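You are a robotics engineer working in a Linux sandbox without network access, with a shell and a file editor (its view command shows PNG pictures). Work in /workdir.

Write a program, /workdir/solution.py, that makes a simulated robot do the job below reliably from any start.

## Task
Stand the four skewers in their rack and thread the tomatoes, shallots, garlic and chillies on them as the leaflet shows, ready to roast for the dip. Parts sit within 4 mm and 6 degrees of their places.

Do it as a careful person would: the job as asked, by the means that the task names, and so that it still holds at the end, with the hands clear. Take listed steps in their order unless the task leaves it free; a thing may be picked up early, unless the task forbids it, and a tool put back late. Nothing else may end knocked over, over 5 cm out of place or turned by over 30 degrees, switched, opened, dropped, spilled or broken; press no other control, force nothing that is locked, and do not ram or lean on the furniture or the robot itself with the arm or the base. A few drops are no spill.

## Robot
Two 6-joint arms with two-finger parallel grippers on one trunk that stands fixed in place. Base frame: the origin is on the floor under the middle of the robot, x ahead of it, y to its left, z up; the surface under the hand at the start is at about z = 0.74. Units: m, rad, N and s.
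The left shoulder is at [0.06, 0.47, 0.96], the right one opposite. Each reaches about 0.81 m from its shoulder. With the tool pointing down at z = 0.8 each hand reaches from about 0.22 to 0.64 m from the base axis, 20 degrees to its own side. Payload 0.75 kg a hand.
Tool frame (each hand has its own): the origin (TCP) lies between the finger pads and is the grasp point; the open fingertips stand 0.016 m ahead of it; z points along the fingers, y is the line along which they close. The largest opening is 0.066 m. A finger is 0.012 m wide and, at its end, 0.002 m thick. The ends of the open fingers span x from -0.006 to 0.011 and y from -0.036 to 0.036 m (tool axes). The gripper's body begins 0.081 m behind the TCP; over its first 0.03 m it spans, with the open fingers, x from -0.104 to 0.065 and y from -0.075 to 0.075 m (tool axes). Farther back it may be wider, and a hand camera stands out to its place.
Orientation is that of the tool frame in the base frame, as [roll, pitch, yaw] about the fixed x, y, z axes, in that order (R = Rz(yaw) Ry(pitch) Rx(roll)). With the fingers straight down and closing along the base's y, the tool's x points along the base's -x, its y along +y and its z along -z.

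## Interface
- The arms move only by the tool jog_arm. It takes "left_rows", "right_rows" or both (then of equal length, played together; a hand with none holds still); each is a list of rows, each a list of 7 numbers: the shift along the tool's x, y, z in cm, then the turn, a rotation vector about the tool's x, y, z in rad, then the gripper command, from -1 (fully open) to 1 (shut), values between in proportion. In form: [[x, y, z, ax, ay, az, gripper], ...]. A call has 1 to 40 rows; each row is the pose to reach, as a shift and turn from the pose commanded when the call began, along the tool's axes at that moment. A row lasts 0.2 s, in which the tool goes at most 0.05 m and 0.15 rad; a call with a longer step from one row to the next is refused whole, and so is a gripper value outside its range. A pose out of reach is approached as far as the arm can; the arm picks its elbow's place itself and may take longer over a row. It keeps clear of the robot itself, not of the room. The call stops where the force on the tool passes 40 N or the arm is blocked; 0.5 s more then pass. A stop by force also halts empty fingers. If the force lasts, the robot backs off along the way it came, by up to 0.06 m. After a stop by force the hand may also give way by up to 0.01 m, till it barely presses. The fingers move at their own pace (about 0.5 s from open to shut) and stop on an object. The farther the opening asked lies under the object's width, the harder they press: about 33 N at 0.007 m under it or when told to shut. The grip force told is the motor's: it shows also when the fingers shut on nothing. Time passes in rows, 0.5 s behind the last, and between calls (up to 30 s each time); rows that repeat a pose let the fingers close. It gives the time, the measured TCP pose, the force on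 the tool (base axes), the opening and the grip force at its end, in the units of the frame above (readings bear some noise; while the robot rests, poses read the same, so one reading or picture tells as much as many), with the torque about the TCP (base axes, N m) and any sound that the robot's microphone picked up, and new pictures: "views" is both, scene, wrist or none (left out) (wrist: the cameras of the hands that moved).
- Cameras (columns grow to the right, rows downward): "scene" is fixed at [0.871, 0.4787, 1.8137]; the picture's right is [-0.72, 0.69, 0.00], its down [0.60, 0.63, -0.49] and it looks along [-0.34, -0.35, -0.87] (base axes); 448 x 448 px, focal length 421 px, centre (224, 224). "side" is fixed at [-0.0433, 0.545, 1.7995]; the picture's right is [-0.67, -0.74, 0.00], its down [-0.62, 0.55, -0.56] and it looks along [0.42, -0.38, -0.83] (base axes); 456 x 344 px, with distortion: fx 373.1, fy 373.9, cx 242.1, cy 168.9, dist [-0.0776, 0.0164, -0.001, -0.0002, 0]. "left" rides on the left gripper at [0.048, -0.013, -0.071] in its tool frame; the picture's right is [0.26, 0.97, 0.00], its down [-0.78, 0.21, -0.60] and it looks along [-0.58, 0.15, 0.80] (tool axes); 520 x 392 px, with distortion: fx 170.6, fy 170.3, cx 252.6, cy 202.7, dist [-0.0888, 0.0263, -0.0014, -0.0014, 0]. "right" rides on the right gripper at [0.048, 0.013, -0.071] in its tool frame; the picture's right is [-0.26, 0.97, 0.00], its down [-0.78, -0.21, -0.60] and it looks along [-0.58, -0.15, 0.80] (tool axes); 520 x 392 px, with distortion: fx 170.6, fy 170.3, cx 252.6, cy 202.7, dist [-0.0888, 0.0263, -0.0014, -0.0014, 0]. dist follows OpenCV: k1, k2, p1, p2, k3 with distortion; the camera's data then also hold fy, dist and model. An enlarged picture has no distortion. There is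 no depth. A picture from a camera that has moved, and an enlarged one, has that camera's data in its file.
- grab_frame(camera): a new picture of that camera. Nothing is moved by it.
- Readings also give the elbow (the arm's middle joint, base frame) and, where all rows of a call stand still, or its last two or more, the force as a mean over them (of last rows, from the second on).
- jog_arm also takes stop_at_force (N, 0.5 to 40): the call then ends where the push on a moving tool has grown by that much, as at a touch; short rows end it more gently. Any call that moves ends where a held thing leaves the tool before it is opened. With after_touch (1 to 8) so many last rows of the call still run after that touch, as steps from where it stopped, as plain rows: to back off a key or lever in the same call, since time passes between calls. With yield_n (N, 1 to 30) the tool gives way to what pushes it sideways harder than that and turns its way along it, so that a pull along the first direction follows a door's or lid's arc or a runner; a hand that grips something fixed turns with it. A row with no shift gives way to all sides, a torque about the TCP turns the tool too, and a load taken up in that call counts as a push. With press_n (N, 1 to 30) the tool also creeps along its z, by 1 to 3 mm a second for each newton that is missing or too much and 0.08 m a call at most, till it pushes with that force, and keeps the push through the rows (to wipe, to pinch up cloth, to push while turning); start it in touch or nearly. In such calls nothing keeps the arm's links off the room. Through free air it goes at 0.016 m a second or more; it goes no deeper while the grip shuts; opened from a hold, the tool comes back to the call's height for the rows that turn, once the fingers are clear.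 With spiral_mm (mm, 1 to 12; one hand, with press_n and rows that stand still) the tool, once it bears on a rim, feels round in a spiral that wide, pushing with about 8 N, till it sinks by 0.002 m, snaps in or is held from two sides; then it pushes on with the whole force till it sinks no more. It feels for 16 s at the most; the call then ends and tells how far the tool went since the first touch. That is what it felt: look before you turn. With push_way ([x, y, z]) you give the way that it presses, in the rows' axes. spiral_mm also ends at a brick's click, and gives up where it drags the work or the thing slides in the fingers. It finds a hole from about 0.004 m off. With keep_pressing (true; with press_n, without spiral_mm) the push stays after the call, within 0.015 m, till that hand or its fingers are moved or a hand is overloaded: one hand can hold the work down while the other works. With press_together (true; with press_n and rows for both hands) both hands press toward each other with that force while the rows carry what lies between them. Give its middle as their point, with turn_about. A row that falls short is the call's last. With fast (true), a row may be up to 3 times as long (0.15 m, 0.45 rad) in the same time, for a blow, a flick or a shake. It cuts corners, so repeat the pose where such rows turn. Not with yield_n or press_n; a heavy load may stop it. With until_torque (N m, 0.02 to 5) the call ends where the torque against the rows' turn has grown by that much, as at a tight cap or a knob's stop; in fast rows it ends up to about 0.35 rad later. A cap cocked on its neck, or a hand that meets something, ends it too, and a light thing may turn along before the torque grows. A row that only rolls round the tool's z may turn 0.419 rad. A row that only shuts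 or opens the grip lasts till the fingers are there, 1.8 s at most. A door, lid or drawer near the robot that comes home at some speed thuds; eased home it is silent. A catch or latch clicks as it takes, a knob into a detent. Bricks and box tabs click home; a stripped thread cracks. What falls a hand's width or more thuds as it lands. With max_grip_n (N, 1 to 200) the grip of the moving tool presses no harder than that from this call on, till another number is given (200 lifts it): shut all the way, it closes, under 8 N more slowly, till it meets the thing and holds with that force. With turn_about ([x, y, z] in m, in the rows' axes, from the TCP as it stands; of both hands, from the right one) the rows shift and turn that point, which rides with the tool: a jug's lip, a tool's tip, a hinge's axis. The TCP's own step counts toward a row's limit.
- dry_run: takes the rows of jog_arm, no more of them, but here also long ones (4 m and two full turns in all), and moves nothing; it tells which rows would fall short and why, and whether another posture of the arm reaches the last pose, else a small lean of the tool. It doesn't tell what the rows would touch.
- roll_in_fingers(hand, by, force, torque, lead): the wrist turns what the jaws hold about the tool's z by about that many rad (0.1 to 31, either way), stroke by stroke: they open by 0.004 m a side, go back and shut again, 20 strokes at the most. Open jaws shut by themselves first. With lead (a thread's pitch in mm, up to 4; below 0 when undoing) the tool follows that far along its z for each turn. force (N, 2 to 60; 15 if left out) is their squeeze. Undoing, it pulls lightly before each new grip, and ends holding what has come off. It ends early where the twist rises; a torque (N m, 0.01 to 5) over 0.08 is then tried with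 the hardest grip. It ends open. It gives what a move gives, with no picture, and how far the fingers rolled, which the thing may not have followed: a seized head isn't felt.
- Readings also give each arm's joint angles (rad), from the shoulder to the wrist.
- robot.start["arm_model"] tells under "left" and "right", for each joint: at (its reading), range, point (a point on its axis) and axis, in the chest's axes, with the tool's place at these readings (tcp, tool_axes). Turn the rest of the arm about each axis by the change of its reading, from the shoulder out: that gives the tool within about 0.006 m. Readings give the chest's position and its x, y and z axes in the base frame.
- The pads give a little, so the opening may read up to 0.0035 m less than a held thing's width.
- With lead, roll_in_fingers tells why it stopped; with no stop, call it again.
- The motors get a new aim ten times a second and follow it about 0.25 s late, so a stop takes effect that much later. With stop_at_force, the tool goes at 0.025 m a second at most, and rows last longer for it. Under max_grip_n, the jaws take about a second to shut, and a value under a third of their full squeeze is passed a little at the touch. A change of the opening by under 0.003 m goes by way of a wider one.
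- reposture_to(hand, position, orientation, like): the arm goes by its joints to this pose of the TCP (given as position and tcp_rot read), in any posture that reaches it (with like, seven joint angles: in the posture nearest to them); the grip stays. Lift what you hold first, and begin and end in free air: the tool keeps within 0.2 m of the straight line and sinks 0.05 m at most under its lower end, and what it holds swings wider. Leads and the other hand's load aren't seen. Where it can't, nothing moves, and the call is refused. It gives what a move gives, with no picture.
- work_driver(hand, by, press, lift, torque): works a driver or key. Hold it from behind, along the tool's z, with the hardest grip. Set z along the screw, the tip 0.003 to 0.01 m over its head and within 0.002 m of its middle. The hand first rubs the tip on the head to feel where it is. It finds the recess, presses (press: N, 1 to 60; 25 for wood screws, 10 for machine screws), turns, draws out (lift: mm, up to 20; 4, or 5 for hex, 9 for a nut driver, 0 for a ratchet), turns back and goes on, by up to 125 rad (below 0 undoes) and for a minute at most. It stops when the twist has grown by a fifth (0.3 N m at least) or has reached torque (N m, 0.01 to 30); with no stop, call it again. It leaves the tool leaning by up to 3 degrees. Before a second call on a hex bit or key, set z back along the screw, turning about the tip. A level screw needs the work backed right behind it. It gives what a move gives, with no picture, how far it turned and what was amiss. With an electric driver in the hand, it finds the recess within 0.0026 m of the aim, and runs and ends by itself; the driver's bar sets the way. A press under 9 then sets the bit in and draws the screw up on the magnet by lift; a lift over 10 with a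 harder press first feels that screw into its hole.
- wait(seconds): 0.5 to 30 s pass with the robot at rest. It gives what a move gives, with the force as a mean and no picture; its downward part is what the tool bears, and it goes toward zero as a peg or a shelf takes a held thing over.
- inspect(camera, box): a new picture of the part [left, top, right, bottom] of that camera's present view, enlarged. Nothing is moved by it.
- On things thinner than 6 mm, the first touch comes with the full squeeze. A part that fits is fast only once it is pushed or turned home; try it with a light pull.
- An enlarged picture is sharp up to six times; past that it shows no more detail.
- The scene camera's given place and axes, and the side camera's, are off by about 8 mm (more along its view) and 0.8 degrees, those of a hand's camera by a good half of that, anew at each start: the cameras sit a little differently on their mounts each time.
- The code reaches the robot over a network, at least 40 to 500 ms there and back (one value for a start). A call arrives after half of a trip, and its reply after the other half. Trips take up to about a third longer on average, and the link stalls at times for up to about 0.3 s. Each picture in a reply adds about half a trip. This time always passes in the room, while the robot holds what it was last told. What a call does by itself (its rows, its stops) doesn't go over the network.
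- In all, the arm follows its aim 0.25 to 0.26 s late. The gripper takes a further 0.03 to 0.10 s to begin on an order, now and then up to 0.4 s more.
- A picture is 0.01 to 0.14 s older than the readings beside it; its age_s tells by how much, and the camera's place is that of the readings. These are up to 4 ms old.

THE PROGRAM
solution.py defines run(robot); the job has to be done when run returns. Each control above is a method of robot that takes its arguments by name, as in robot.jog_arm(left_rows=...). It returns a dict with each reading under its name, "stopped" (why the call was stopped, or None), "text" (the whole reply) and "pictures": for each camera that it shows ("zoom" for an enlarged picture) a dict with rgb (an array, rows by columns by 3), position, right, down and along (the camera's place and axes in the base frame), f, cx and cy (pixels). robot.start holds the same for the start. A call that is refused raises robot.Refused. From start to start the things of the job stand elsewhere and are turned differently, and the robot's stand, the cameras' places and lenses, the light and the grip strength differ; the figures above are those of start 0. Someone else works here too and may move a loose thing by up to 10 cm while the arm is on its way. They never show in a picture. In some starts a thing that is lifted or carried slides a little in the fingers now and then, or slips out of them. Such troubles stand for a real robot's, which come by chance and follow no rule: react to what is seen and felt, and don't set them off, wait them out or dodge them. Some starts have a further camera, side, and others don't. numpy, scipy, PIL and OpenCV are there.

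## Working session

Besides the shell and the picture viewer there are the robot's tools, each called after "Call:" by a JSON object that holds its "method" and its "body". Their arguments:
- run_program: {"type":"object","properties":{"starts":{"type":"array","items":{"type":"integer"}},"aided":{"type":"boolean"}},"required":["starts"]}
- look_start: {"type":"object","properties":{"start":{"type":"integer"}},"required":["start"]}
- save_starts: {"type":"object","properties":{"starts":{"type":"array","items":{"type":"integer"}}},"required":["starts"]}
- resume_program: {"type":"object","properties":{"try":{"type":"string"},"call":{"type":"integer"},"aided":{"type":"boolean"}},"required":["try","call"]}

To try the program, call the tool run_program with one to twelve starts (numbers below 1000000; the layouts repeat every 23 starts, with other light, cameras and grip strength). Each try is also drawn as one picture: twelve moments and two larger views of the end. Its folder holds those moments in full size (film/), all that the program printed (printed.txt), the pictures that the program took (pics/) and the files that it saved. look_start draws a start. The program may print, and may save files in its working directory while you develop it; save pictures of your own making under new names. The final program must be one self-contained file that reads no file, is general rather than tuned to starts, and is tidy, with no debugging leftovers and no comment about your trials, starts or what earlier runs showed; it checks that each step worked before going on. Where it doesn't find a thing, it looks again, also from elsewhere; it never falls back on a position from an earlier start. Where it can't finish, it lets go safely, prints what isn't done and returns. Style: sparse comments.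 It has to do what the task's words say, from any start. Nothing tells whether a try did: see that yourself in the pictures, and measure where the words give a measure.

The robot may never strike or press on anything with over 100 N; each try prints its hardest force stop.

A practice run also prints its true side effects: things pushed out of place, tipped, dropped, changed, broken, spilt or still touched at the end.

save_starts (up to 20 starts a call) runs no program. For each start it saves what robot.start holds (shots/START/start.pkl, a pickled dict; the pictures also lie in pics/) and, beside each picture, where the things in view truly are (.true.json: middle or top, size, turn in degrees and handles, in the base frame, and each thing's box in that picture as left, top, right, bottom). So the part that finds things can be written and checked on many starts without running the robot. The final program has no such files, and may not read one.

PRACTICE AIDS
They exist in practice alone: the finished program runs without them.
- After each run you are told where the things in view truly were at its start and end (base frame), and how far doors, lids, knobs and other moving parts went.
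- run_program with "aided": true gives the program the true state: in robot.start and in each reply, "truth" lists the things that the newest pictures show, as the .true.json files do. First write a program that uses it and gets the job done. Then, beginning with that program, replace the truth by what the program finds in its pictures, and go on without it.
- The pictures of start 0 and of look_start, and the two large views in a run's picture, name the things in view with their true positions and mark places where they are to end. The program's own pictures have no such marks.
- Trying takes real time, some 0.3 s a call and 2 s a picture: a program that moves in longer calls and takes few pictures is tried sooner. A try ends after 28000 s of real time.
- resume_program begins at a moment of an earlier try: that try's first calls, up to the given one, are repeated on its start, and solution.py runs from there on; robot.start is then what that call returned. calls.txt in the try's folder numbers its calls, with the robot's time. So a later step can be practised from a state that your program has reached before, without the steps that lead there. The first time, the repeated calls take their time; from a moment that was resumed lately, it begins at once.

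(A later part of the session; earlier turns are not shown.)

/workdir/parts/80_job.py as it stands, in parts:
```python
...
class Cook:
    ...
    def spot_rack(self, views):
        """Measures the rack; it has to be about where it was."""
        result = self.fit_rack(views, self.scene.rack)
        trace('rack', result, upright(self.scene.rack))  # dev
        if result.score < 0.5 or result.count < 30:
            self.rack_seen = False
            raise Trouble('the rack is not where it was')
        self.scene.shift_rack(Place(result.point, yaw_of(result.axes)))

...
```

```bash
cd /workdir && sed -n 331,650p parts/80_job.py; cat dev/rec.py dev/build.sh
```

```text
            raise Trouble('a %s is not on its skewer' % kind.name)
        top.pose, top.lost = Pose(*result[:2]), False
        audit(top)  # dev
        turn = wrap(yaw_of(result.axes) - goal.yaw, kind.period or 1e-9)
        top.askew = norm(result.point - goal.point) > 0.0033 or abs(turn) > rad(3.5)
        note('  review', kind.name, (result.point - goal.point) * 1000, np.degrees(turn), top.askew)  # dev

    # Handling

    def goal(self, kind, socket, foot=None):
        foot = self.scene.sockets()[socket] if foot is None else foot
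        if kind is SKEWER:
            return Goal(foot, 0.0, HOVER, None)
        below = SKEWER.guard + sum(2 * other.half for other in KINDS[:KINDS.index(kind)])
        return Goal(foot + (below + kind.half) * UP, self.scene.rack.yaw + TIP_ANGLE,
                    SKEWER.length + 0.014 - below, self.scene.stack(socket)[0])

    def approach(self, arm, thing, grip, opening):
        """Brings the open hand over a thing and measures it; False if it lies otherwise than planned."""
        planned = thing.pose
        lift = HOVER if thing.socket is None else self.goal(thing.kind, thing.socket).lift
        if thing.socket is not None:
            self.check_rack(arm, thing.socket, lifted(carry(planned, grip), lift))
        elif thing.kind is not SKEWER:
            self.look_from_above(arm, thing.point, thing.point[2] + 0.07, lifted(carry(planned, grip), lift))
            self.spot(self.close_up(arm, thing), thing)
        if norm(thing.point - planned.point) > 0.006 or turn_between(thing.pose.axes, planned.axes) > rad(10):
            return False
        self.travel(arm, lifted(carry(thing.pose, grip), lift), opening + 0.02)
        (self.spot if thing.kind is SKEWER else self.respot)(self.close_up(arm, thing), thing)
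        return True

    def take(self, arm, thing, index, opening):
        """Grips a thing and lifts it, or nudges it into line; True if it is held."""
        kind, grips = thing.kind, grips_of(thing.kind)
        grip = pick_from(grips.pose, index)
        if not self.approach(arm, thing, grip, opening):
            return False
        pose = carry(thing.pose, grip)
        arm.opening = min(opening, WIDEST)
        arm.move(*lifted(pose, kind.half + 0.015))
        arm.settle(lifted(pose, kind.half + 0.015), 0.002, 0.006, tries=3)
        left = arm.lower(pose)
        if left > 0.004:
            raise Trouble('the fingers did not get down to the ' + kind.name)
        arm.set_opening(0, max_grip_n=kind.squeeze)
        note('  shut', left * 1000, arm.width * 1000, grips.width[index] * 1000, (arm.pose().point - pose.point) * 1000)  # dev
        if not kind.thinnest < arm.width < grips.width[index] + 0.003:
            raise Trouble('the fingers missed the ' + kind.name)
        if grips.nudge[index]:
            thing.pose = Pose(thing.point, thing.pose.axes @ rot(2, wrap(AZIMUTH[index], np.pi)))
            self.release(arm)
            return False
        point, axes = carry(invert(arm.pose()), thing.pose)
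        arm.holds(thing, Pose(point - [0, (point + kind.grip * axes[:, 2])[1], 0], axes))
        if kind is not SKEWER:
            self.spot_grasp(arm)
        if thing.socket is None:
            self.rise(arm)
        else:
            arm.move(*lifted(arm.pose(), 0.004))
        return True

    def tool_for(self, arm, point, yaw):
        return carry(upright((point, yaw)), invert(arm.hold))

    def easiest_yaw(self, arm, goal):
        yaws = goal_yaws(arm.load.kind, goal)
        costs = goal_effort(self.scene, arm, arm.load, goal, self.tool_for(arm, goal.point, yaws), arm.width)
        return yaws[costs.argmin()], costs.min()

    def lay_down(self, arm, goal):
        self.travel(arm, lifted(self.tool_for(arm, goal.point, goal.yaw), HOVER))
        doubt = 0.004 * np.isinf(self.spot_load(arm))
        arm.lower(self.tool_for(arm, goal.point + doubt * UP, goal.yaw))
        self.release(arm)

    def aim(self, arm, end, point, yaw, tolerance):
        """Brings the load, upright, with its lower end to a point."""
        for attempt in range(5):
            changed = self.spot_load(arm)
            if np.isinf(changed):
                raise BadHold('the %s does not sit well in the fingers' % arm.load.kind.name)
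            miss = arm.load.point + end * arm.load.pose.axes[:, 2] - point
            if attempt and changed < 0.001 and norm(miss[:2]) < tolerance and abs(miss[2]) < 0.005:
                note('  aimed', miss * 1000)  # dev
                return
            pose = self.tool_for(arm, point - end * UP, yaw)
            if arm.spare(*pose) < 0.05:
                raise BadHold('the %s cannot be brought upright' % arm.load.kind.name)
            arm.settle(pose, 0.0012, 0.004, arm.hold.point + end * arm.hold.axes[:, 2])
        raise Trouble('the %s could not be lined up' % arm.load.kind.name)

    def enter(self, arm, height):
        """Lowers the load to a height and checks that nothing held it up."""
        pose = lifted(arm.pose(), height - arm.load.point[2])
        arm.move(*pose, step=0.005)
        if arm.pose().point[2] - pose.point[2] > 0.003:
            arm.move(*pose, step=0.005)
        changed = self.guard_shift(arm) if arm.load.kind is SKEWER else self.spot_load(arm)
        note('  entered', (arm.pose().point - pose.point) * 1000, changed * 1000)  # dev
        if changed > 0.0035:
            raise BadHold('the %s was pushed askew as it went in' % arm.load.kind.name)
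        if arm.load.point[2] - height > 0.004:
            raise Trouble('the %s did not go in' % arm.load.kind.name)

    def stand_skewer(self, arm, socket):
        skewer, scene = arm.load, self.scene
        goal = self.goal(SKEWER, socket)
        yaw = self.easiest_yaw(arm, goal)[0]
        self.check_rack(arm, socket, lifted(self.tool_for(arm, goal.point, yaw), HOVER))
        self.travel(arm, lifted(self.tool_for(arm, scene.sockets()[socket], yaw), HOVER))
        self.spot_rack([arm.look(), arm.look(scene.sockets()[socket] + 0.02 * UP, 0.12)])
        foot = scene.sockets()[socket]
        mouth = foot + (SOCKET_TOP - SEAT) * UP
        self.aim(arm, 0, mouth + 0.008 * UP, yaw, 0.002)
        self.enter(arm, mouth[2] - 0.011)
        left = arm.lower(self.tool_for(arm, foot, yaw))
        note('  stood', (skewer.point - foot) * 1000)  # dev
        if left > 0.008:
            raise Trouble('the skewer did not go home')
        self.release(arm)
        skewer.socket, skewer.pose = socket, Pose(foot, np.eye(3))
        self.review(arm, socket)

    def thread(self, arm, socket):
        kind = arm.load.kind
        goal = self.goal(kind, socket)
        yaw = self.easiest_yaw(arm, goal)[0]
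        self.check_rack(arm, socket, lifted(self.tool_for(arm, goal.point, yaw), goal.lift))
        goal = self.goal(kind, socket)
        yaw += wrap(goal.yaw - yaw, kind.period or 1e-9)
        hover = lifted(self.tool_for(arm, goal.point, yaw), goal.lift)
        aside = 0.035 * unit(hover.axes[:, 1] * [1, 1, 0])
        views = []
        for side in sorted((1, -1), key=lambda side: norm(hover.point + side * aside - arm.pose().point)):
            self.travel(arm, raised(arm, Pose(hover.point + side * aside, hover.axes), hover.point[2] + 0.004))
            views.append(arm.look(goal.skewer.point + 0.125 * UP, 0.11))
        foot = self.spot_skewer(views, socket)
        tip = tip_of(goal.skewer)
        arm.move(*self.tool_for(arm, tip + (kind.half + 0.014) * UP, yaw), step=0.012)
        self.aim(arm, -kind.half, tip + 0.007 * UP, yaw, 0.0015)
        self.enter(arm, tip[2] + kind.half - 0.014)
        self.seat(arm, socket, yaw, foot)

    def seat(self, arm, socket, yaw, foot=None):
        """Slides the load down its skewer, which that also sets upright."""
        piece = arm.load
        goal = self.goal(piece.kind, socket, foot)
        piece.socket = socket
        pose = self.tool_for(arm, goal.point, yaw)
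        pose = lifted(pose, shortfall(goal, pose))
        arm.move(*lifted(pose, 0.005), step=0.01)
        arm.settle(lifted(pose, 0.004), 0.0012, 0.004, arm.hold.point, tries=3)
        left = arm.lower(pose)
        note('  down', shortfall(goal, self.tool_for(arm, goal.point, yaw)) * 1000, (arm.pose().point - pose.point) * 1000, np.degrees(logm(arm.pose().axes @ pose.axes.T)))  # dev
        if left > 0.006:
            raise Trouble('the %s did not slide down' % piece.kind.name)
        self.release(arm)
        piece.pose = upright((goal.point, yaw))
        self.review(arm, socket)

    def draw_rack(self, drag):
        scene, arm, grip = self.scene, drag.arm, drag.grip
        self.travel(arm, lifted(carry(upright(scene.rack), grip), HOVER + 0.02), 0.05)
        self.spot_rack([arm.look()])
        if norm(scene.rack.point - drag.way[0].point) > 0.01 or abs(scene.rack.yaw - drag.way[0].yaw) > 0.1:
            return
        pose = carry(upright(scene.rack), grip)
        arm.move(*lifted(pose, 0.03))
        arm.settle(lifted(pose, 0.03), 0.002, 0.006, tries=3)
        arm.lower(pose)
        self.rack_seen = False
        arm.set_opening(0, max_grip_n=200)
        note('  rack grip', arm.side, grip.point, arm.width * 1000)  # dev
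        if not 0.022 < arm.width < 0.032:
            raise Trouble('the fingers missed the rack')
        way = np.array([arm.joints(*carry(upright(place), grip)) for place in drag.way])
        try:
            arm.follow(np.linspace(way[:-1], way[1:], 3)[1:].swapaxes(0, 1).reshape(-1, 6))
            arm.follow([2 * way[-1] - arm.q])
        finally:
            point, axes = carry(arm.pose(), invert(grip))
            scene.shift_rack(Place(point, yaw_of(axes)))
        note('  drawn', (arm.pose().point - arm.pose(way[-1]).point) * 1000)  # dev
        self.release(arm)


class Job(Cook):
    """The steps of the leaflet, in their order."""

    def __init__(self, robot):
        super().__init__(robot)
        self.errand = self.good_rack = None
        self.searches = 0
        self.unchecked = set(range(len(SOCKETS)))

    def fetch(self, thing, socket, keep_off=()):
        """Takes up a thing for a socket or, with no socket, to clear the rack's way."""
        goal = None if socket is None else self.goal(thing.kind, socket)
        arm, index, opening, direct, cost = choose_grip(self.scene, self.arms, thing, goal, keep_off)
        note(thing.kind.name, thing.point, socket, arm.side, np.degrees([AZIMUTH[index], TILT[index]]), direct, cost, arm.reply['clock'])  # dev
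        self.errand = Errand(socket, cost + 6 if direct else 0, keep_off)
        if self.take(arm, thing, index, opening) and thing.socket is not None:
            yaw = yaw_of(thing.pose.axes)
            turn = wrap(goal.yaw - yaw, thing.kind.period or 1e-9)
            if direct and abs(turn) < rad(30):
                return self.seat(arm, socket, yaw + turn)
            self.rise(arm)
            thing.socket = None

    def deliver(self, arm):
        kind = arm.load.kind
        socket, limit, keep_off = self.errand
        goal = None if socket is None else self.goal(kind, socket)
        self.errand = Errand(socket, limit - 1.5, keep_off)
        if kind is SKEWER:
            costs = {k: self.easiest_yaw(arm, self.goal(kind, k))[1] + 5 * (k != socket) for k in self.open_sockets(kind)}
            self.stand_skewer(arm, min(costs, key=costs.get))
        elif goal and self.easiest_yaw(arm, goal)[1] < limit:
            self.thread(arm, socket)
        else:
            self.lay_down(arm, choose_stop(self.scene, self.arms, arm, goal, keep_off))

    def open_sockets(self, kind):
        return [k for k in range(len(SOCKETS)) if len(self.scene.stack(k)) == (SKEWER, *KINDS).index(kind)]

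    def next_pair(self, kind):
        """The loose thing and the open socket to do next."""
        scene = self.scene
        sockets, things = self.open_sockets(kind), scene.loose(kind)
        if kind is SKEWER:
            sockets = [max(sockets, key=lambda k: norm(scene.sockets()[k] - self.arms[1].base))]
        picks = np.array([[pick_effort(scene, arm, t)[0] for arm in self.arms] for t in things])
        puts = np.array([[put_effort(scene, arm, things[0], self.goal(kind, k)) for arm in self.arms] for k in sockets])
        costs = np.minimum((picks[:, None] + puts).min((2, 3)), np.minimum(picks.min((1, 2)), 99)[:, None] + 6)
        rows, columns = linear_sum_assignment(costs)
        best = costs[rows, columns].argmin()
        return things[rows[best]], sockets[columns[best]]

    def place_rack(self):
        """One step towards a rack that both arms can work at; False if it stands well."""
        rack, good = self.scene.rack, self.good_rack
        if good and norm(rack.point - good.point) + 0.1 * abs(rack.yaw - good.yaw) < 0.012:
            return False
        drag = choose_drag(self.scene, self.arms)
        if not drag:
            self.good_rack = rack
            return False
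        note('rack', rack.point, np.degrees(rack.yaw), drag.way[-1].point, np.degrees(drag.way[-1].yaw), len(drag.blocking))  # dev
        if drag.blocking:
            self.fetch(drag.blocking[0], None, drag.way)
        else:
            self.draw_rack(drag)
        return True

    def advance(self):
        """Does the next thing that is due; False when nothing is."""
        scene = self.scene
        lost = [t for t in scene.things if t.lost]
        askew = [t for t in scene.mounted() if t.askew and t.mendings < 3 and t is scene.stack(t.socket)[-1]]
        due = [kind for kind in (SKEWER, *KINDS) if self.open_sockets(kind)]
        at_hand = [kind for kind in due if scene.loose(kind)]
        if not self.scene_seen:
            self.take_stock()
        elif not self.rack_seen:
            self.search_rack()
        elif self.active and self.active.load:
            self.deliver(self.active)
        elif lost:
            self.search(lost[0])
        elif askew:
            askew[0].mendings += 1
            self.fetch(askew[0], askew[0].socket)
        elif due and due[0] not in at_hand and self.searches < 2:
            self.searches += 1
            self.scene_seen = False
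        elif at_hand:
            if not self.place_rack():
                self.fetch(*self.next_pair(at_hand[0]))
        else:
            return False
        return True

    def back_off(self):
        """After a mishap: gets the hand clear and finds out whether it still holds its load."""
        arm = self.active
        if not arm.load:
            arm.set_opening(max(arm.opening, arm.width + 0.014))
        self.rise(arm)
        if arm.load:
            arm.load.socket = None

    def run(self):
        self.survey(np.zeros(3))
        mishaps = 0
        for _ in range(200):
            try:
                if not self.advance():
                    break
            except Trouble as trouble:
                note('TROUBLE', trouble)  # dev
                mishaps += 1
                if mishaps > 20:
                    raise
                if isinstance(trouble, BadHold):
                    self.errand = self.errand._replace(limit=0)
                self.back_off()
        self.park(self.active)
        print('mounted', len(self.scene.mounted()), 'askew', sum(t.askew for t in self.scene.things), 'mishaps', mishaps)  # dev


def run(robot):
    Job(robot).run()


# ---- dev only ----
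import pickle as _pk, traceback as _tb
LOG = []
TEXT = []
def _fmt(x):
    if isinstance(x, (float, np.floating)): return '%.3g' % x if abs(x) < 1 else '%.1f' % x
    if isinstance(x, np.ndarray): return '[' + ' '.join(_fmt(float(v)) if np.abs(x).max() < 1 else '%.1f' % v for v in x.ravel()) + ']'
    return str(x)
def note(*a):
    TEXT.append('%d ' % (len(_REC[0].calls) - 1) + ' '.join(_fmt(x) for x in a))
def trace(tag, result, before):
    note('    ~' + tag, '%.2f/%d' % (result.score, result.count), '(%s) x%.3f' % (' '.join('%.1f' % v for v in result.scores[:2]), result.size), np.round((result.point - before[0]) * 1000, 1) + 0.0, np.round(np.degrees(logm(result.axes @ before[1].T)), 1) + 0.0)
    LOG.append((tag, len(_REC[0].calls) - 1, tuple(result), tuple(before)))
def audit(thing):
    truth = next((c[2]['truth'] for c in _REC[0].calls[::-1] if isinstance(c[2], dict) and c[2].get('truth')), [])
    c = thing.point + (0.081 * thing.pose.axes[:, 2] if thing.kind is SKEWER else 0)
    ts = [t for t in truth if thing.kind.name in t['name'] and 'rack' not in t['name'] and norm(np.array(t['centre']) - c) < 0.03]
    if ts:
        t = min(ts, key=lambda t: norm(np.array(t['centre']) - c))
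        TEXT[-1] += ' | vs true %s yaw %.0f tilt %.0f/%d' % (np.round((c - t['centre']) * 1000).astype(int), np.degrees(wrap(yaw_of(thing.pose.axes) - rad(t['yaw']), thing.kind.period or 1e-9)), np.degrees(np.arccos(min(thing.pose.axes[2, 2], 1))), t['tilt'])
def _strip(r):
    if not isinstance(r, dict): return r
    o = dict(r)
    if o.get('pictures'): o['pictures'] = {k: {a: b for a, b in v.items() if a != 'rgb'} for k, v in o['pictures'].items()}
    return o
def _by():
    import sys
    f = sys._getframe(2); n = []
    while f and len(n) < 7: n.append(f.f_code.co_name); f = f.f_back
    return n
class _Rec:
    def __init__(s, robot):
        s._r = robot; s.start = robot.start; s.Refused = robot.Refused; s.calls = [('start', {}, _strip(robot.start))]
    def __getattr__(s, name):
        f = getattr(s._r, name)
        def g(**kw):
            try: r = f(**kw)
            except s.Refused as e:
                s.calls.append((name, kw, 'refused: %s' % e)); raise
            s.calls.append((name, dict(kw, _by=_by()), _strip(r))); return r
        return g
def _plain(x):
    if isinstance(x, (tuple, list)): return [_plain(v) for v in x]
    return x
_run = run
_REC = [None]
def run(robot):
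    rec = _REC[0] = _Rec(robot)
    try: _run(rec)
    except Exception:
        TEXT.append(_tb.format_exc()); print(_tb.format_exc()[-300:])
    finally:
        if not getattr(robot, 'replay', None) is True:
            _pk.dump((rec.calls, _plain(LOG)), open('rec.pkl', 'wb')); open('log.txt', 'w').write('\n'.join(TEXT) + '\n')
#!/bin/bash
cd /workdir
if [ "$1" = final ]; then cat parts/*.py | grep -v '# dev$' > solution.py; else cat parts/*.py dev/rec.py > solution.py; fi
python -c "import solution" && wc -l solution.py
```

```bash
cd /workdir && sed -i 's/if result.score < 0.5 or result.count < 30:/if result.score < 0.43 or result.count < 30:/' parts/80_job.py && dev/build.sh
```

```text
2052 solution.py
```

Call:
{"method": "run_program", "body": {"starts": [1,2,3,4,6,7], "aided": true}}

```text
start 1: the program ran to its end; ended at 1430 s after 716 calls; force stops 0; side effects: none; picture: runs/016_start1/film.png
truly, at the start (base frame, m): skewer rack middle [0.502, 0.091, 0.756], turned -97.0 degrees; skewer middle [0.516, -0.118, 0.826], turned -90.0 degrees; skewer middle [0.517, -0.178, 0.826], turned -90.0 degrees; skewer middle [0.517, -0.238, 0.826], turned -90.0 degrees; skewer middle [0.518, -0.298, 0.826], turned -90.0 degrees; small tomato middle [0.515, 0.444, 0.761], turned -94.0 degrees; small tomato middle [0.53, 0.643, 0.756], turned 142.0 degrees; small tomato middle [0.655, 0.134, 0.756], turned 173.0 degrees; small tomato middle [0.696, 0.424, 0.756], turned 124.0 degrees; shallot middle [0.553, 0.275, 0.753], turned 21.0 degrees; shallot middle [0.333, 0.619, 0.753], turned -176.0 degrees; shallot middle [0.553, 0.58, 0.753], turned -33.0 degrees; shallot middle [0.346, 0.441, 0.758], turned -75.0 degrees; garlic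 clove middle [0.271, 0.44, 0.748], turned 35.0 degrees; garlic clove middle [0.396, 0.495, 0.753], turned 120.0 degrees; garlic clove middle [0.294, 0.12, 0.748], turned -23.0 degrees
truly, at the end (base frame, m): skewer rack middle [0.375, 0.061, 0.756], turned -132.0 degrees; skewer middle [0.305, -0.017, 0.829], turned -90.0 degrees; skewer middle [0.352, 0.035, 0.829], turned -81.0 degrees; skewer middle [0.399, 0.087, 0.829], turned -49.0 degrees; skewer middle [0.446, 0.139, 0.829], turned -79.0 degrees; small tomato middle [0.398, 0.087, 0.815], turned 85.0 degrees; small tomato middle [0.352, 0.035, 0.815], turned 122.0 degrees; small tomato middle [0.305, -0.017, 0.815], turned 176.0 degrees; small tomato middle [0.446, 0.139, 0.815], turned -47.0 degrees; shallot middle [0.446, 0.139, 0.845], turned -60.0 degrees; shallot middle [0.305, -0.016, 0.845], turned -61.0 degrees; shallot middle [0.398, 0.086, 0.845], turned 119.0 degrees; shallot middle [0.352, 0.035, 0.845], turned 118.0 degrees; garlic clove middle [0.398, 0.087, 0.867], turned -62.0 degrees; garlic clove middle [0.306, -0.017, 0.867], turned -63.0 degrees; garlic clove middle [0.446, 0.139, 0.867], turned -63.0 degrees
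mounted 20 askew 0 mishaps 0

start 2: the program ran to its end; ended at 875 s after 526 calls; force stops 0; side effects: sk tomato1 is still touched; picture: runs/016_start2/film.png
truly, at the start (base frame, m): skewer rack middle [0.416, 0.027, 0.756], turned 166.0 degrees; skewer middle [0.533, -0.217, 0.826], turned -83.0 degrees; skewer middle [0.54, -0.276, 0.826], turned -83.0 degrees; skewer middle [0.548, -0.336, 0.826], turned -83.0 degrees; skewer middle [0.556, -0.395, 0.826], turned -83.0 degrees; small tomato middle [0.323, 0.49, 0.756], turned 49.0 degrees; small tomato middle [0.472, 0.532, 0.756], turned -79.0 degrees; small tomato middle [0.65, 0.159, 0.756], turned -69.0 degrees; small tomato middle [0.332, 0.375, 0.761], turned 148.0 degrees; shallot middle [0.395, 0.206, 0.758], turned -8.0 degrees; shallot middle [0.432, 0.256, 0.758], turned 81.0 degrees; shallot middle [0.661, 0.487, 0.753], turned 152.0 degrees; shallot middle [0.482, 0.302, 0.758], turned -144.0 degrees; garlic clove middle [0.266, 0.318, 0.748], turned -17.0 degrees; garlic clove middle [0.268, 0.4, 0.748], turned -72.0 degrees; garlic clove middle [0.489, 0.379, 0.753], turned 132.0 degrees
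truly, at the end (base frame, m): skewer rack middle [0.414, 0.078, 0.756], turned -176.0 degrees; skewer middle [0.31, 0.07, 0.829], turned -66.0 degrees; skewer middle [0.379, 0.073, 0.829], turned -69.0 degrees; skewer middle [0.422, 0.066, 0.798], turned -103.0 degrees; skewer middle [0.519, 0.087, 0.829], turned -67.0 degrees; small tomato middle [0.323, 0.49, 0.756], turned 49.0 degrees; small tomato middle [0.463, 0.07, 0.922], turned -50.0 degrees; small tomato middle [0.65, 0.159, 0.756], turned -69.0 degrees; small tomato middle [0.31, 0.07, 0.815], turned 98.0 degrees; shallot middle [0.395, 0.206, 0.758], turned -8.0 degrees; shallot middle [0.432, 0.256, 0.758], turned 81.0 degrees; shallot middle [0.661, 0.487, 0.753], turned 152.0 degrees; shallot middle [0.482, 0.302, 0.758], turned -144.0 degrees; garlic clove middle [0.266, 0.318, 0.748], turned -17.0 degrees; garlic clove middle [0.268, 0.4, 0.748], turned -72.0 degrees; garlic clove middle [0.489, 0.379, 0.753], turned 132.0 degrees
 self.thread(arm, socket)
    ~~~~~~~~~~~^^^^^^^^^^^^^
  File "solution.py", line 1821, in thread
    foot = self.spot_skewer(views, socket)
  File "solution.py", line 1656, in spot_skewer
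    raise Trouble('a skewer is not seen in its socket')
<run_path>.Trouble: a skewer is not seen in its socket

start 3: the program ran to its end; ended at 863 s after 469 calls; force stops 0; side effects: none; picture: runs/016_start3/film.png
truly, at the start (base frame, m): skewer rack middle [0.507, 0.032, 0.756], turned -90.0 degrees; skewer middle [0.519, -0.221, 0.826], turned -93.0 degrees; skewer middle [0.516, -0.281, 0.826], turned -93.0 degrees; skewer middle [0.513, -0.341, 0.826], turned -93.0 degrees; skewer middle [0.51, -0.401, 0.826], turned -93.0 degrees; small tomato middle [0.587, 0.385, 0.761], turned -38.0 degrees; small tomato middle [0.335, 0.344, 0.761], turned 33.0 degrees; small tomato middle [0.55, 0.262, 0.762], turned 116.0 degrees; small tomato middle [0.52, 0.52, 0.758], turned 45.0 degrees; shallot middle [0.429, 0.182, 0.753], turned -94.0 degrees; shallot middle [0.364, 0.185, 0.753], turned 5.0 degrees; shallot middle [0.721, 0.298, 0.753], turned 121.0 degrees; shallot middle [0.613, 0.068, 0.753], turned 122.0 degrees; garlic clove middle [0.332, 0.417, 0.753], turned 147.0 degrees; garlic clove middle [0.659, 0.455, 0.748], turned 177.0 degrees; garlic clove middle [0.416, 0.562, 0.748], turned 82.0 degrees
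truly, at the end (base frame, m): skewer rack middle [0.403, 0.05, 0.756], turned -130.0 degrees; skewer middle [0.335, -0.03, 0.829], turned -93.0 degrees; skewer middle [0.381, 0.023, 0.829], turned -88.0 degrees; skewer middle [0.426, 0.077, 0.829], turned -75.0 degrees; skewer middle [0.47, 0.13, 0.829], turned -49.0 degrees; small tomato middle [0.381, 0.024, 0.815], turned 142.0 degrees; small tomato middle [0.47, 0.13, 0.815], turned -127.0 degrees; small tomato middle [0.426, 0.076, 0.815], turned -151.0 degrees; small tomato middle [0.301, -0.031, 0.768], turned -154.0 degrees; shallot middle [0.429, 0.182, 0.753], turned -94.0 degrees; shallot middle [0.364, 0.185, 0.753], turned 5.0 degrees; shallot middle [0.721, 0.298, 0.753], turned 121.0 degrees; shallot middle [0.613, 0.068, 0.753], turned 122.0 degrees; garlic clove middle [0.332, 0.418, 0.753], turned 147.0 degrees; garlic clove middle [0.659, 0.455, 0.748], turned 177.0 degrees; garlic clove middle [0.416, 0.562, 0.748], turned 82.0 degrees
~~~~^^^^^^^^^^^^^^^^^^^^^^^^^^^^^^^^^^
  File "solution.py", line 1582, in respot
    self.accept(thing, result)
    ~~~~~~~~~~~^^^^^^^^^^^^^^^
  File "solution.py", line 1588, in accept
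    raise Trouble('a %s is not where it was' % thing.kind.name)
<run_path>.Trouble: a tomato is not where it was

start 4: the program ran to its end; ended at 1177 s after 728 calls; force stops 0; side effects: none; picture: runs/016_start4/film.png
truly, at the start (base frame, m): skewer rack middle [0.474, 0.02, 0.756], turned -168.0 degrees; skewer middle [0.527, -0.18, 0.826], turned -90.0 degrees; skewer middle [0.527, -0.24, 0.826], turned -90.0 degrees; skewer middle [0.527, -0.3, 0.826], turned -90.0 degrees; skewer middle [0.527, -0.36, 0.826], turned -90.0 degrees; small tomato middle [0.402, 0.571, 0.756], turned 19.0 degrees; small tomato middle [0.545, 0.552, 0.756], turned 158.0 degrees; small tomato middle [0.43, 0.161, 0.756], turned 144.0 degrees; small tomato middle [0.727, 0.276, 0.756], turned 124.0 degrees; shallot middle [0.414, 0.422, 0.758], turned 48.0 degrees; shallot middle [0.477, 0.564, 0.753], turned -126.0 degrees; shallot middle [0.342, 0.146, 0.753], turned 155.0 degrees; shallot middle [0.619, 0.55, 0.753], turned -9.0 degrees; garlic clove middle [0.657, 0.131, 0.748], turned 101.0 degrees; garlic clove middle [0.359, 0.446, 0.753], turned -61.0 degrees; garlic clove middle [0.369, 0.287, 0.753], turned 73.0 degrees
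truly, at the end (base frame, m): skewer rack middle [0.416, 0.05, 0.756], turned -159.0 degrees; skewer middle [0.319, 0.012, 0.829], turned -88.0 degrees; skewer middle [0.384, 0.037, 0.829], turned -80.0 degrees; skewer middle [0.449, 0.062, 0.829], turned -78.0 degrees; skewer middle [0.514, 0.088, 0.829], turned -72.0 degrees; small tomato middle [0.319, 0.012, 0.815], turned 19.0 degrees; small tomato middle [0.384, 0.037, 0.815], turned -132.0 degrees; small tomato middle [0.514, 0.088, 0.815], turned 42.0 degrees; small tomato middle [0.449, 0.062, 0.815], turned 74.0 degrees; shallot middle [0.32, 0.012, 0.845], turned -89.0 degrees; shallot middle [0.449, 0.063, 0.845], turned -87.0 degrees; shallot middle [0.515, 0.088, 0.845], turned -86.0 degrees; shallot middle [0.385, 0.037, 0.845], turned 92.0 degrees; garlic clove middle [0.514, 0.087, 0.867], turned -90.0 degrees; garlic clove middle [0.45, 0.062, 0.867], turned -90.0 degrees; garlic clove middle [0.319, 0.012, 0.867], turned -90.0 degrees
mounted 20 askew 0 mishaps 0

start 6: the program ran to its end; ended at 1779 s after 914 calls; force stops 0; side effects: none; picture: runs/016_start6/film.png
truly, at the start (base frame, m): skewer rack middle [0.542, 0.049, 0.756], turned -92.0 degrees; skewer middle [0.587, -0.195, 0.826], turned -91.0 degrees; skewer middle [0.586, -0.255, 0.826], turned -91.0 degrees; skewer middle [0.584, -0.315, 0.826], turned -91.0 degrees; skewer middle [0.583, -0.375, 0.826], turned -91.0 degrees; small tomato middle [0.544, 0.459, 0.761], turned 153.0 degrees; small tomato middle [0.602, 0.591, 0.756], turned 1.0 degrees; small tomato middle [0.627, 0.454, 0.761], turned -132.0 degrees; small tomato middle [0.687, 0.21, 0.756], turned -34.0 degrees; shallot middle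 [0.551, 0.371, 0.758], turned -88.0 degrees; shallot middle [0.655, 0.115, 0.753], turned 27.0 degrees; shallot middle [0.386, 0.1, 0.753], turned 69.0 degrees; shallot middle [0.531, 0.302, 0.758], turned 96.0 degrees; garlic clove middle [0.345, -0.02, 0.748], turned -114.0 degrees; garlic clove middle [0.447, 0.084, 0.748], turned -158.0 degrees; garlic clove middle [0.333, 0.125, 0.748], turned -132.0 degrees
truly, at the end (base frame, m): skewer rack middle [0.484, -0.013, 0.756], turned -136.0 degrees; skewer middle [0.409, -0.086, 0.829], turned -113.0 degrees; skewer middle [0.459, -0.037, 0.829], turned -103.0 degrees; skewer middle [0.51, 0.011, 0.829], turned -82.0 degrees; skewer middle [0.56, 0.06, 0.829], turned -93.0 degrees; small tomato middle [0.56, 0.06, 0.815], turned 0.0 degrees; small tomato middle [0.409, -0.087, 0.815], turned -31.0 degrees; small tomato middle [0.459, -0.038, 0.815], turned 135.0 degrees; small tomato middle [0.51, 0.011, 0.815], turned -37.0 degrees; shallot middle [0.459, -0.037, 0.845], turned -66.0 degrees; shallot middle [0.56, 0.06, 0.845], turned -65.0 degrees; shallot middle [0.408, -0.086, 0.845], turned 116.0 degrees; shallot middle [0.509, 0.011, 0.845], turned -64.0 degrees; garlic clove middle [0.51, 0.011, 0.867], turned -66.0 degrees; garlic clove middle [0.409, -0.086, 0.867], turned -68.0 degrees; garlic clove middle [0.56, 0.06, 0.867], turned -67.0 degrees
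mounted 19 askew 0 mishaps 1

start 7: the program ran to its end; ended at 1607 s after 834 calls; force stops 0; side effects: none; picture: runs/016_start7/film.png
truly, at the start (base frame, m): skewer rack middle [0.475, 0.12, 0.756], turned -173.0 degrees; skewer middle [0.582, -0.11, 0.826], turned -90.0 degrees; skewer middle [0.582, -0.17, 0.826], turned -90.0 degrees; skewer middle [0.582, -0.23, 0.826], turned -90.0 degrees; skewer middle [0.582, -0.29, 0.826], turned -90.0 degrees; small tomato middle [0.486, 0.599, 0.756], turned -3.0 degrees; small tomato middle [0.36, 0.496, 0.761], turned 26.0 degrees; small tomato middle [0.316, 0.425, 0.756], turned 165.0 degrees; small tomato middle [0.696, 0.3, 0.757], turned -129.0 degrees; shallot middle [0.633, 0.354, 0.758], turned 4.0 degrees; shallot middle [0.647, 0.422, 0.758], turned 88.0 degrees; shallot middle [0.544, 0.253, 0.753], turned -132.0 degrees; shallot middle [0.61, 0.256, 0.753], turned -92.0 degrees; garlic clove middle [0.442, 0.272, 0.748], turned 2.0 degrees; garlic clove middle [0.756, 0.616, 0.748], turned 75.0 degrees; garlic clove middle [0.575, 0.386, 0.753], turned -62.0 degrees
truly, at the end (base frame, m): skewer rack middle [0.47, 0.04, 0.756], turned -154.0 degrees; skewer middle [0.375, -0.007, 0.829], turned -93.0 degrees; skewer middle [0.438, 0.024, 0.829], turned -85.0 degrees; skewer middle [0.501, 0.055, 0.829], turned -74.0 degrees; skewer middle [0.564, 0.086, 0.829], turned -45.0 degrees; small tomato middle [0.563, 0.086, 0.815], turned -124.0 degrees; small tomato middle [0.376, -0.007, 0.815], turned -5.0 degrees; small tomato middle [0.438, 0.024, 0.815], turned -15.0 degrees; small tomato middle [0.501, 0.055, 0.815], turned 178.0 degrees; shallot middle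 [0.375, -0.007, 0.845], turned -83.0 degrees; shallot middle [0.563, 0.086, 0.845], turned 94.0 degrees; shallot middle [0.438, 0.025, 0.845], turned -82.0 degrees; shallot middle [0.502, 0.055, 0.845], turned -84.0 degrees; garlic clove middle [0.438, 0.024, 0.867], turned -84.0 degrees; garlic clove middle [0.651, 0.016, 0.75], turned 17.0 degrees; garlic clove middle [0.502, 0.054, 0.867], turned -85.0 degrees
thing, goal, keep_off)
                                        ~~~~~~~~~~~^^^^^^^^^^^^^^^^^^^^^^^^^^^^^^^^^^^^^^^^^^^^^^
  File "solution.py", line 1217, in choose_grip
    raise Trouble('no way to bring a %s to its place' % thing.kind.name)
<run_path>.Trouble: no way to bring a garlic to its place
```

```bash
cd /workdir; grep -n -B14 TROUBLE runs/016_start2/log.txt | head -90
```

```text
78-215     ~spot tomato 1.00/80 (1.0 1.0) x1.006 [0.2 0.9 0.2] [0 -0.1 0] | vs true [-6  8  1] yaw -0 tilt 0/0
79-217     ~spot tomato 1.00/80 (1.0 1.0) x1.007 [0.5 0 0.4] [0 -0.1 0] | vs true [-6  8  1] yaw 0 tilt 0/0
80-221   shut -0.988 36.4 40.0 [-1.4 -0.2 -0.8]
81-222     ~grasp tomato 1.00/61 (1.0 1.0) x1.007 [-0.1 0.4 0] [-0.1 -0.6 0] | vs true [-6  8  0] yaw -0 tilt 1/0
82-225     ~rack 0.88/148 (1.0 0.7) x1.000 [0.1 -0.2 0.4] [0.1 -0.3 0.1]
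83-229     ~skewer 0.66/174 (0.5 0.8) x1.000 [0.7 -0.3 -3.9] [-0.6 -0.2 0] | vs true [ 3  6 -1] yaw 0 tilt 1/0
84-231     ~load tomato 0.98/61 (1.0 1.0) x1.010 [0.1 0.1 -1.1] [-4.0 0.7 -0.1] | vs true [1 6 1] yaw 0 tilt 4/6
85-234     ~load tomato 1.00/61 (1.0 1.0) x1.008 [0.1 0 -0.2] [-0.4 0.1 0] | vs true [1 7 0] yaw -0 tilt 1/2
86-234   aimed [-0.918 0.55 0.356]
87-236     ~load tomato 0.98/61 (1.0 1.0) x1.008 [0.1 0 -0.1] [-0.1 0 0] | vs true [1 7 0] yaw -0 tilt 1/2
88-236   entered [-0.1 0.1 -2.6] 0.113
89-238   down 16.0 [-1.0 0.3 -1.3] [0.0689 0.137 -0.0494]
90-243     ~rack 0.80/155 (1.0 0.5) x1.000 [-0.1 0.3 0.4] [0.1 -0.3 0]
91-243     ~on tomato 0.31/80 (0.1 1.0) x1.019 [1.0 1.8 0.6] [-0.1 0.1 0]
92:243 TROUBLE a tomato is not on its skewer
93-249     ~rack 0.92/238 (1.0 0.7) x1.000 [0 0 -0.3] [0 -0.1 0]
94-252     ~rack 0.84/149 (1.0 0.6) x1.000 [-0.2 0.5 2.2] [0.1 -0.3 0.1]
95-252     ~on tomato 0.27/80 (0.0 1.0) x1.020 [0.9 2.9 0.6] [-0.6 0.1 0]
96:252 TROUBLE a tomato is not on its skewer
97-258     ~rack 0.92/234 (1.0 0.7) x1.000 [0 0 -0.2] [0 -0.1 0]
98-261     ~rack 0.82/149 (1.0 0.8) x1.000 [0.0 0.1 1.5] [0 -0.3 0.2]
99-261     ~on tomato 0.28/80 (0.1 0.9) x1.014 [1.5 1.8 0.4] [-0.3 0.1 0]
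100:261 TROUBLE a tomato is not on its skewer
101-265 found tomato [0.474 0.181 0.759]
102-265 tomato [0.474 0.181 0.759] 1 left [90.0 0.0] True 0.978 400.6
103-267     ~spot tomato 0.78/80 (0.9 0.4) x1.015 [0.2 0.7 -2.0] [0.1 0.2 0] | vs true [-1  7 -3] yaw 0 tilt 0/64
104-269     ~spot tomato 0.85/80 (1.0 0.4) x1.021 [-0.2 0.6 0.9] [0 0 0] | vs true [-1  8 -2] yaw 0 tilt 0/64
105-273   shut 0.658 36.0 40.0 [-0.445 -0.823 0.768]
106-274     ~grasp tomato 0.82/62 (1.0 0.4) x1.026 [-0.4 0.1 0.1] [-0.8 0 0] | vs true [-1  8 -2] yaw 0 tilt 1/64
107-277     ~rack 0.83/110 (1.0 0.7) x1.000 [-0.1 -0.2 -0.4] [-0.1 -0.1 -0.1]
108-281     ~skewer 0.20/220 (0.2 0.2) x1.000 [-1.6 0.4 0.1] [0.3 -0.2 0]
109:281 TROUBLE a skewer is not seen in its socket
110-286     ~rack 0.92/199 (1.0 0.5) x1.000 [0.1 0 -0.3] [0 -0.1 0]
111-288     ~rack 0.82/106 (0.9 0.7) x1.000 [-0.7 0.1 1.5] [-0.1 -0.1 0]
112-292     ~skewer 0.21/220 (0.1 0.3) x1.000 [0.1 -3.6 0.5] [0.4 0.1 0]
113:292 TROUBLE a skewer is not seen in its socket
114-297     ~rack 0.90/204 (1.0 0.4) x1.000 [0 -0.1 -0.3] [0 -0.1 0]
115-299     ~rack 0.78/109 (0.9 0.6) x1.000 [-0.1 0.0 1.7] [-0.2 -0.1 0]
116-303     ~skewer 0.16/220 (0.1 0.2) x1.000 [-0.6 -1.4 -0.5] [0.3 -0.6 0]
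117:303 TROUBLE a skewer is not seen in its socket
118-308     ~rack 0.91/194 (1.0 0.3) x1.000 [0 0 -0.3] [0.1 -0.1 0]
119-310     ~rack 0.84/109 (0.9 0.7) x1.000 [0.1 0.2 2.0] [-0.1 -0.2 0]
120-314     ~skewer 0.19/220 (0.2 0.2) x1.000 [-0.6 0.4 0.5] [0.6 0.3 0]
121:314 TROUBLE a skewer is not seen in its socket
122-319     ~rack 0.92/204 (1.0 0.7) x1.000 [0 0 -0.2] [0.1 -0.2 0]
123-321     ~rack 0.83/110 (0.9 0.6) x1.000 [-0.1 -0.1 1.6] [-0.2 -0.1 0]
124-325     ~skewer 0.16/220 (0.2 0.2) x1.000 [-1.1 -0.6 0.0] [0.7 -0.3 0]
125:325 TROUBLE a skewer is not seen in its socket
126-330     ~rack 0.90/195 (1.0 0.4) x1.000 [0.1 0 -0.2] [0.1 -0.1 0]
127-332     ~load tomato 0.78/62 (1.0 0.3) x1.026 [0.1 0.4 0] [1.0 -0.8 0.0] | vs true [ 2  4 -1] yaw 0 tilt 1/64
128-337 tomato [0.342 -0.0212 0.758] 1 left [100.0 0.0] True 0.959 520.9
129-339     ~spot tomato 0.78/80 (0.9 0.4) x1.015 [-0.3 -0.1 -0.9] [0.4 0.2 0] | vs true [ 2  4 -3] yaw 0 tilt 0/61
130-341     ~spot tomato 0.82/80 (1.0 0.3) x1.021 [-0.6 0.3 0.9] [0 0 0] | vs true [ 2  4 -2] yaw -0 tilt 0/61
131-345   shut -1.2 35.5 40.0 [0.3 -1.8 -0.8]
132-346     ~grasp tomato 0.80/61 (1.0 0.4) x1.029 [-1.0 -0.2 0.3] [-0.8 -0.1 0] | vs true [ 1  5 -2] yaw 0 tilt 1/61
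133-350     ~rack 0.89/146 (1.0 0.5) x1.000 [-0.3 -0.1 2.3] [0.1 -0.3 0.2]
134-354     ~skewer 0.21/194 (0.2 0.2) x1.000 [-0.4 -3.8 0.5] [0.3 -0.4 0]
135:354 TROUBLE a skewer is not seen in its socket
136-359     ~rack 0.91/274 (1.0 0.2) x1.000 [0 0 -0.2] [0 -0.1 0]
137-361     ~rack 0.86/148 (1.0 0.6) x1.000 [0.0 0.0 1.9] [0.1 -0.3 0.1]
138-365     ~skewer 0.18/195 (0.2 0.2) x1.000 [-0.5 -3.3 -0.1] [0.5 -0.5 0]
139:365 TROUBLE a skewer is not seen in its socket
140-370     ~rack 0.90/268 (1.0 0.2) x1.000 [0 0 -0.1] [0.1 -0.2 0]
141-372     ~rack 0.86/148 (1.0 0.6) x1.000 [0.1 0.0 1.8] [0.1 -0.3 0.1]
142-376     ~skewer 0.16/173 (0.1 0.2) x1.000 [0.8 -1.7 0.0] [0.6 0.3 0]
143:376 TROUBLE a skewer is not seen in its socket
144-381     ~rack 0.90/271 (1.0 0.2) x1.000 [0 0 -0.1] [0 -0.1 0]
145-383     ~rack 0.85/149 (1.0 0.5) x1.000 [0.0 0.1 1.8] [0.1 -0.3 0.1]
146-387     ~skewer 0.15/181 (0.2 0.1) x1.000 [-2.3 -2.1 -0.1] [0.2 -0.4 0]
147:387 TROUBLE a skewer is not seen in its socket
148-392     ~rack 0.91/268 (1.0 0.2) x1.000 [0 0 -0.2] [0 -0.1 0]
149-394     ~rack 0.86/147 (1.0 0.7) x1.000 [0.1 0.1 2.3] [0 -0.3 0.1]
150-398     ~skewer 0.18/184 (0.2 0.2) x1.000 [-0.4 -3.8 0.3] [0.3 0.1 0]
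151:398 TROUBLE a skewer is not seen in its socket
152-403     ~rack 0.91/268 (1.0 0.2) x1.000 [0 0 -0.2] [0 -0.1 0]
153-406     ~load tomato 0.86/63 (1.0 0.6) x1.029 [2.4 0.0 2.5] [0.1 -9.6 0.1] | vs true [ 1  4 -2] yaw 0 tilt 10/60
154-411 tomato [0.342 -0.0198 0.758] 1 left [100.0 0.0] True 0.959 657.6
155-413     ~spot tomato 1.00/80 (1.0 1.0) x1.003 [-11.1 11.0 -1.1] [-0.2 0.1 0] | vs true [3 3 1] yaw -0 tilt 0/0
156-413 tomato [0.331 -0.00886 0.757] 1 left [90.0 0.0] True 1.0 661.5
157-415     ~spot tomato 1.00/80 (1.0 1.0) x1.002 [0.4 -0.2 0] [0.2 -0.1 0] | vs true [3 3 1] yaw 0 tilt 0/0
158-417     ~spot tomato 0.99/80 (1.0 1.0) x1.003 [-0.5 0.1 0.2] [-0.1 0 0] | vs true [3 3 1] yaw -0 tilt 0/0
159-421   shut -0.802 36.2 40.0 [-0.639 -0.217 -0.694]
160-422     ~grasp tomato 0.98/63 (1.0 0.9) x0.998 [0 -0.2 0] [-0.1 0.5 0] | vs true [3 3 0] yaw 0 tilt 1/0
161-426     ~rack 0.85/146 (1.0 0.5) x1.000 [0.0 0.2 2.2] [0 -0.3 0.1]
162-430     ~skewer 0.15/170 (0.1 0.2) x1.000 [3.1 -2.0 0.5] [0.2 0.5 0]
163:430 TROUBLE a skewer is not seen in its socket
164-435     ~rack 0.92/270 (1.0 0.2) x1.000 [0 0 -0.1] [0 0 0]
165-437     ~rack 0.86/148 (1.0 0.7) x1.000 [0.0 0.3 1.7] [0.1 -0.3 0.1]
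166-441     ~skewer 0.16/177 (0.1 0.2) x1.000 [1.5 -1.5 0.1] [0 0.3 0]
167:441 TROUBLE a skewer is not seen in its socket
```

```bash
cd /workdir && cat dev/frames.py; sed -n 40,78p runs/016_start2/log.txt
```

```text
"""Rebuilds the views of a recorded run with the current parts; draws traced fits: frames.py RUN k1 k2 ..."""
import sys; sys.path.insert(0,'/workdir/dev'); sys.path.insert(0,'/workdir/tools')
from load import *; from mont import mont
G=lib(); G['note']=lambda *a:None; G['trace']=lambda *a:None; G['LOG']=[]
class Run:
    def __init__(s,d):
        s.d=d; s.calls,s.log=load(d); rb=Fake(s.calls)
        s.arms={k:G['Arm'](rb,k) for k in ('left','right')}
        cal=[l for l in s.log if l[0]=='cal'][0]; s.cal=cal
        for a,e in zip(s.arms.values(),cal[1]): a.errors=e
        for side,a in s.arms.items():
            ks=[k for k,c in enumerate(s.calls) if c[0]=='grab_frame' and c[1]['camera']==side][:12]
            a.white=G['grey_point']([s.view(k) for k in ks])
        s.traces=[(l[1],l[0],G['Fit'](*l[2]),G['Pose'](*l[3])) for l in s.log if l[0]!='cal' and len(l)==4]
    def view(s,k): return view_of(G,s.arms,s.calls,k,s.calls[k][1]['camera'])
    def frame(s,t):
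        v=s.view(t[0]); return v.in_tool() if t[1].startswith('load') else v
def kind_of(tag):
    return {k.name:k for k in (*G['KINDS'],G['SKEWER'])}.get(tag.split()[-1])
def parts_of(tag):
    return kind_of(tag).parts if kind_of(tag) else [G['RACK_PLATE']]+G['RACK_RINGS']
def draw(view,parts,poses,gamma=0.7,mask=True):
    im=((view.rgb[...,::-1]/255.)**gamma*255).astype(np.uint8).copy()
    if mask: cv2.drawContours(im,cv2.findContours(view.hidden.astype(np.uint8),cv2.RETR_LIST,cv2.CHAIN_APPROX_NONE)[0],-1,(255,128,0),1)
    for pose,c in zip(poses[::-1],((0,255,0),(0,255,255))):
        for part in parts:
            if part.facing is not None and (view.point-pose[0])@pose[1]@part.facing<0: continue
            for u in view.project(G['silhouette'](view,pose[0]+part.points@pose[1].T,part.count)[0]):
                if np.abs(u).max()<2000: cv2.circle(im,tuple((u*8).round().astype(int)),8,c,-1,cv2.LINE_AA,3)
    return im
def show(run,ks,out='/workdir/tmp/a.png',cols=3,scale=1.0):
    ims=[];names=[]
    for k in ks:
        ts=[t for t in run.traces if t[0]==k]
        if ts:
            t=ts[-1]; ims.append(draw(run.frame(t),parts_of(t[1]),[t[2]])); names.append('%d %s %.2f'%(k,t[1],t[2].score))
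        else: ims.append(draw(run.view(k),[],[])); names.append(str(k))
    mont(ims,out,cols,scale,names)
def why(view,parts,pose):
    """green: good edge; red: none near; blue: near but weak"""
    im=draw(view,[],[])
    for part in parts:
        pts,along=G['silhouette'](view,pose[0]+part.points@pose[1].T,part.count); keep=view.sees(pts)
        if part.behind is not None:
            cover=cv2.convexHull(view.flat(pose[0]+part.behind@pose[1].T).astype(np.float32))
            keep&=[cv2.pointPolygonTest(cover,p,True)<-0.005 for p in view.flat(pts).tolist()]
        e=G['measure']([view],[part],pose[0],pose[1],np.zeros(3),np.array([3e-4]*3+[0]*4))
        if not e: continue
        near=np.abs(e[1])<1.5*e[3][:,None]; st=(e[2]*near).max(1)
        for u,s in zip(view.project(pts[keep]),st):
            cv2.circle(im,tuple((u*8).round().astype(int)),14,(0,255,0) if s>0.2 else (255,100,0) if s>0.03 else (0,0,255),-1,cv2.LINE_AA,3)
    return im
if __name__=='__main__': show(Run(sys.argv[1]),[int(a) for a in sys.argv[2:]])
142     ~load skewer 0.85/60 (1.0 0.7) x1.000 [-1.8 0.1 -2.8] [0.2 -3.1 -0.1] | vs true [-3  3  1] yaw 0 tilt 3/1
144     ~load skewer 0.82/60 (1.0 0.6) x1.001 [0 0 -0.4] [0 0 0] | vs true [-2  5  3] yaw -0 tilt 0/3
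144   aimed [0.9 0.0 2.6]
147     ~load guard skewer 0.83/30 (0.8) x1.000 [0.5 -0.1 -0.1] [0.1 -0.2 0]
147   entered [0.5 0.5 -1.6] 0.543
149   stood [1.1 -0.2 0.4]
154     ~rack 0.70/115 (1.0 0.0) x1.000 [3.1 0.1 -0.6] [0 0.1 0]
154     ~skewer 0.91/110 (1.0 0.9) x1.000 [-4.0 -1.1 -1.1] [-0.1 -0.5 0] | vs true [-1  5  0] yaw -0 tilt 1/0
154 skewer [0.539 -0.21 0.745] 3 right [0.0 20.0] True 0.594 242.4
156     ~spot skewer 0.86/130 (0.3 1.0) x1.000 [-2.8 0.2 1.6] [0.1 0 0] | vs true [5 7 2] yaw -0 tilt 0/0
161   shut -0.449 2.6 4.0 [-0.59 -0.551 -0.0519]
164     ~rack 0.76/129 (1.0 0.0) x1.000 [-2.4 0.8 -0.8] [0.1 -0.2 -0.1]
167     ~rack 0.79/259 (1.0 0.0) x1.000 [-0.3 -0.6 0.3] [0.1 -0.3 0]
168     ~load skewer 0.98/63 (1.0 1.0) x1.002 [-0.8 -0.3 -0.8] [0 -0.8 0] | vs true [1 5 0] yaw 0 tilt 0/0
170     ~load skewer 1.00/63 (1.0 1.0) x1.001 [0.1 0.1 -0.5] [0 -0.1 0] | vs true [ 0  5 -1] yaw -0 tilt 0/0
170   aimed [-0.8 0.7 1.4]
172     ~load guard skewer 0.93/30 (0.9) x1.000 [0 0 0] [0 0 0]
172   entered [0.2 -0.6 2.5] 0.0217
175   stood [-0.6 -0.5 -1.5]
180     ~rack 0.85/132 (1.0 0.6) x1.000 [0.3 0.6 0] [0 -0.3 0]
180     ~skewer 0.83/110 (0.9 0.8) x1.000 [-0.7 -0.7 -1.3] [-0.1 -0.4 0] | vs true [0 5 0] yaw 0 tilt 0/0
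180 tomato [0.329 0.379 0.761] 3 left [0.0 10.0] True 1.1 133.2
183     ~spot tomato 1.00/80 (1.0 1.0) x0.996 [-0.1 1.0 0.2] [-0.1 0 0] | vs true [-4  5  0] yaw 0 tilt 0/0
185     ~spot tomato 1.00/80 (1.0 1.0) x0.995 [0.5 0.2 -0.1] [-0.1 0 0] | vs true [-3  5  0] yaw 0 tilt 0/0
189   shut -0.0317 36.0 40.0 [-0.158 0.479 0.0654]
190     ~grasp tomato 0.98/63 (1.0 1.0) x0.991 [0.2 0.1 0] [0.2 -0.8 0] | vs true [-3  5 -1] yaw -0 tilt 1/1
193     ~rack 0.83/133 (1.0 0.2) x1.000 [0.3 -1.3 0.9] [-0.1 -0.3 0]
197     ~skewer 0.88/220 (1.0 0.8) x1.000 [0.0 -0.2 -1.6] [-0.1 -0.1 0] | vs true [1 4 0] yaw 0 tilt 0/0
199     ~load tomato 1.00/62 (1.0 1.0) x0.994 [0.9 -0.1 -0.4] [-0.2 0.4 0] | vs true [1 4 1] yaw -0 tilt 1/1
201     ~load tomato 1.00/62 (1.0 1.0) x0.992 [0.1 0 -0.2] [0 0 0] | vs true [1 5 0] yaw -0 tilt 0/1
201   aimed [-1.1 0.5 0.6]
203     ~load tomato 1.00/62 (1.0 1.0) x0.992 [0.1 0 -0.1] [0 -0.1 0] | vs true [1 4 1] yaw -0 tilt 1/1
203   entered [0.312 0.469 -0.119] 0.158
208   down 12.4 [-0.0 -1.7 0.9] [-0.25 -0.0345 -0.00202]
213     ~rack 0.94/126 (1.0 0.0) x1.000 [0.2 0 0.3] [0 -0.2 0]
213     ~on tomato 0.96/80 (1.0 0.9) x0.998 [-0.3 -0.4 -0.1] [0.1 0.3 0] | vs true [1 4 2] yaw -0 tilt 0/0
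213   review tomato [-0.313 -0.406 -0.0625] 2.23e-08 False
213 tomato [0.466 0.539 0.756] 1 left [0 0] True 1.1 326.1
215     ~spot tomato 1.00/80 (1.0 1.0) x1.006 [0.2 0.9 0.2] [0 -0.1 0] | vs true [-6  8  1] yaw -0 tilt 0/0
```

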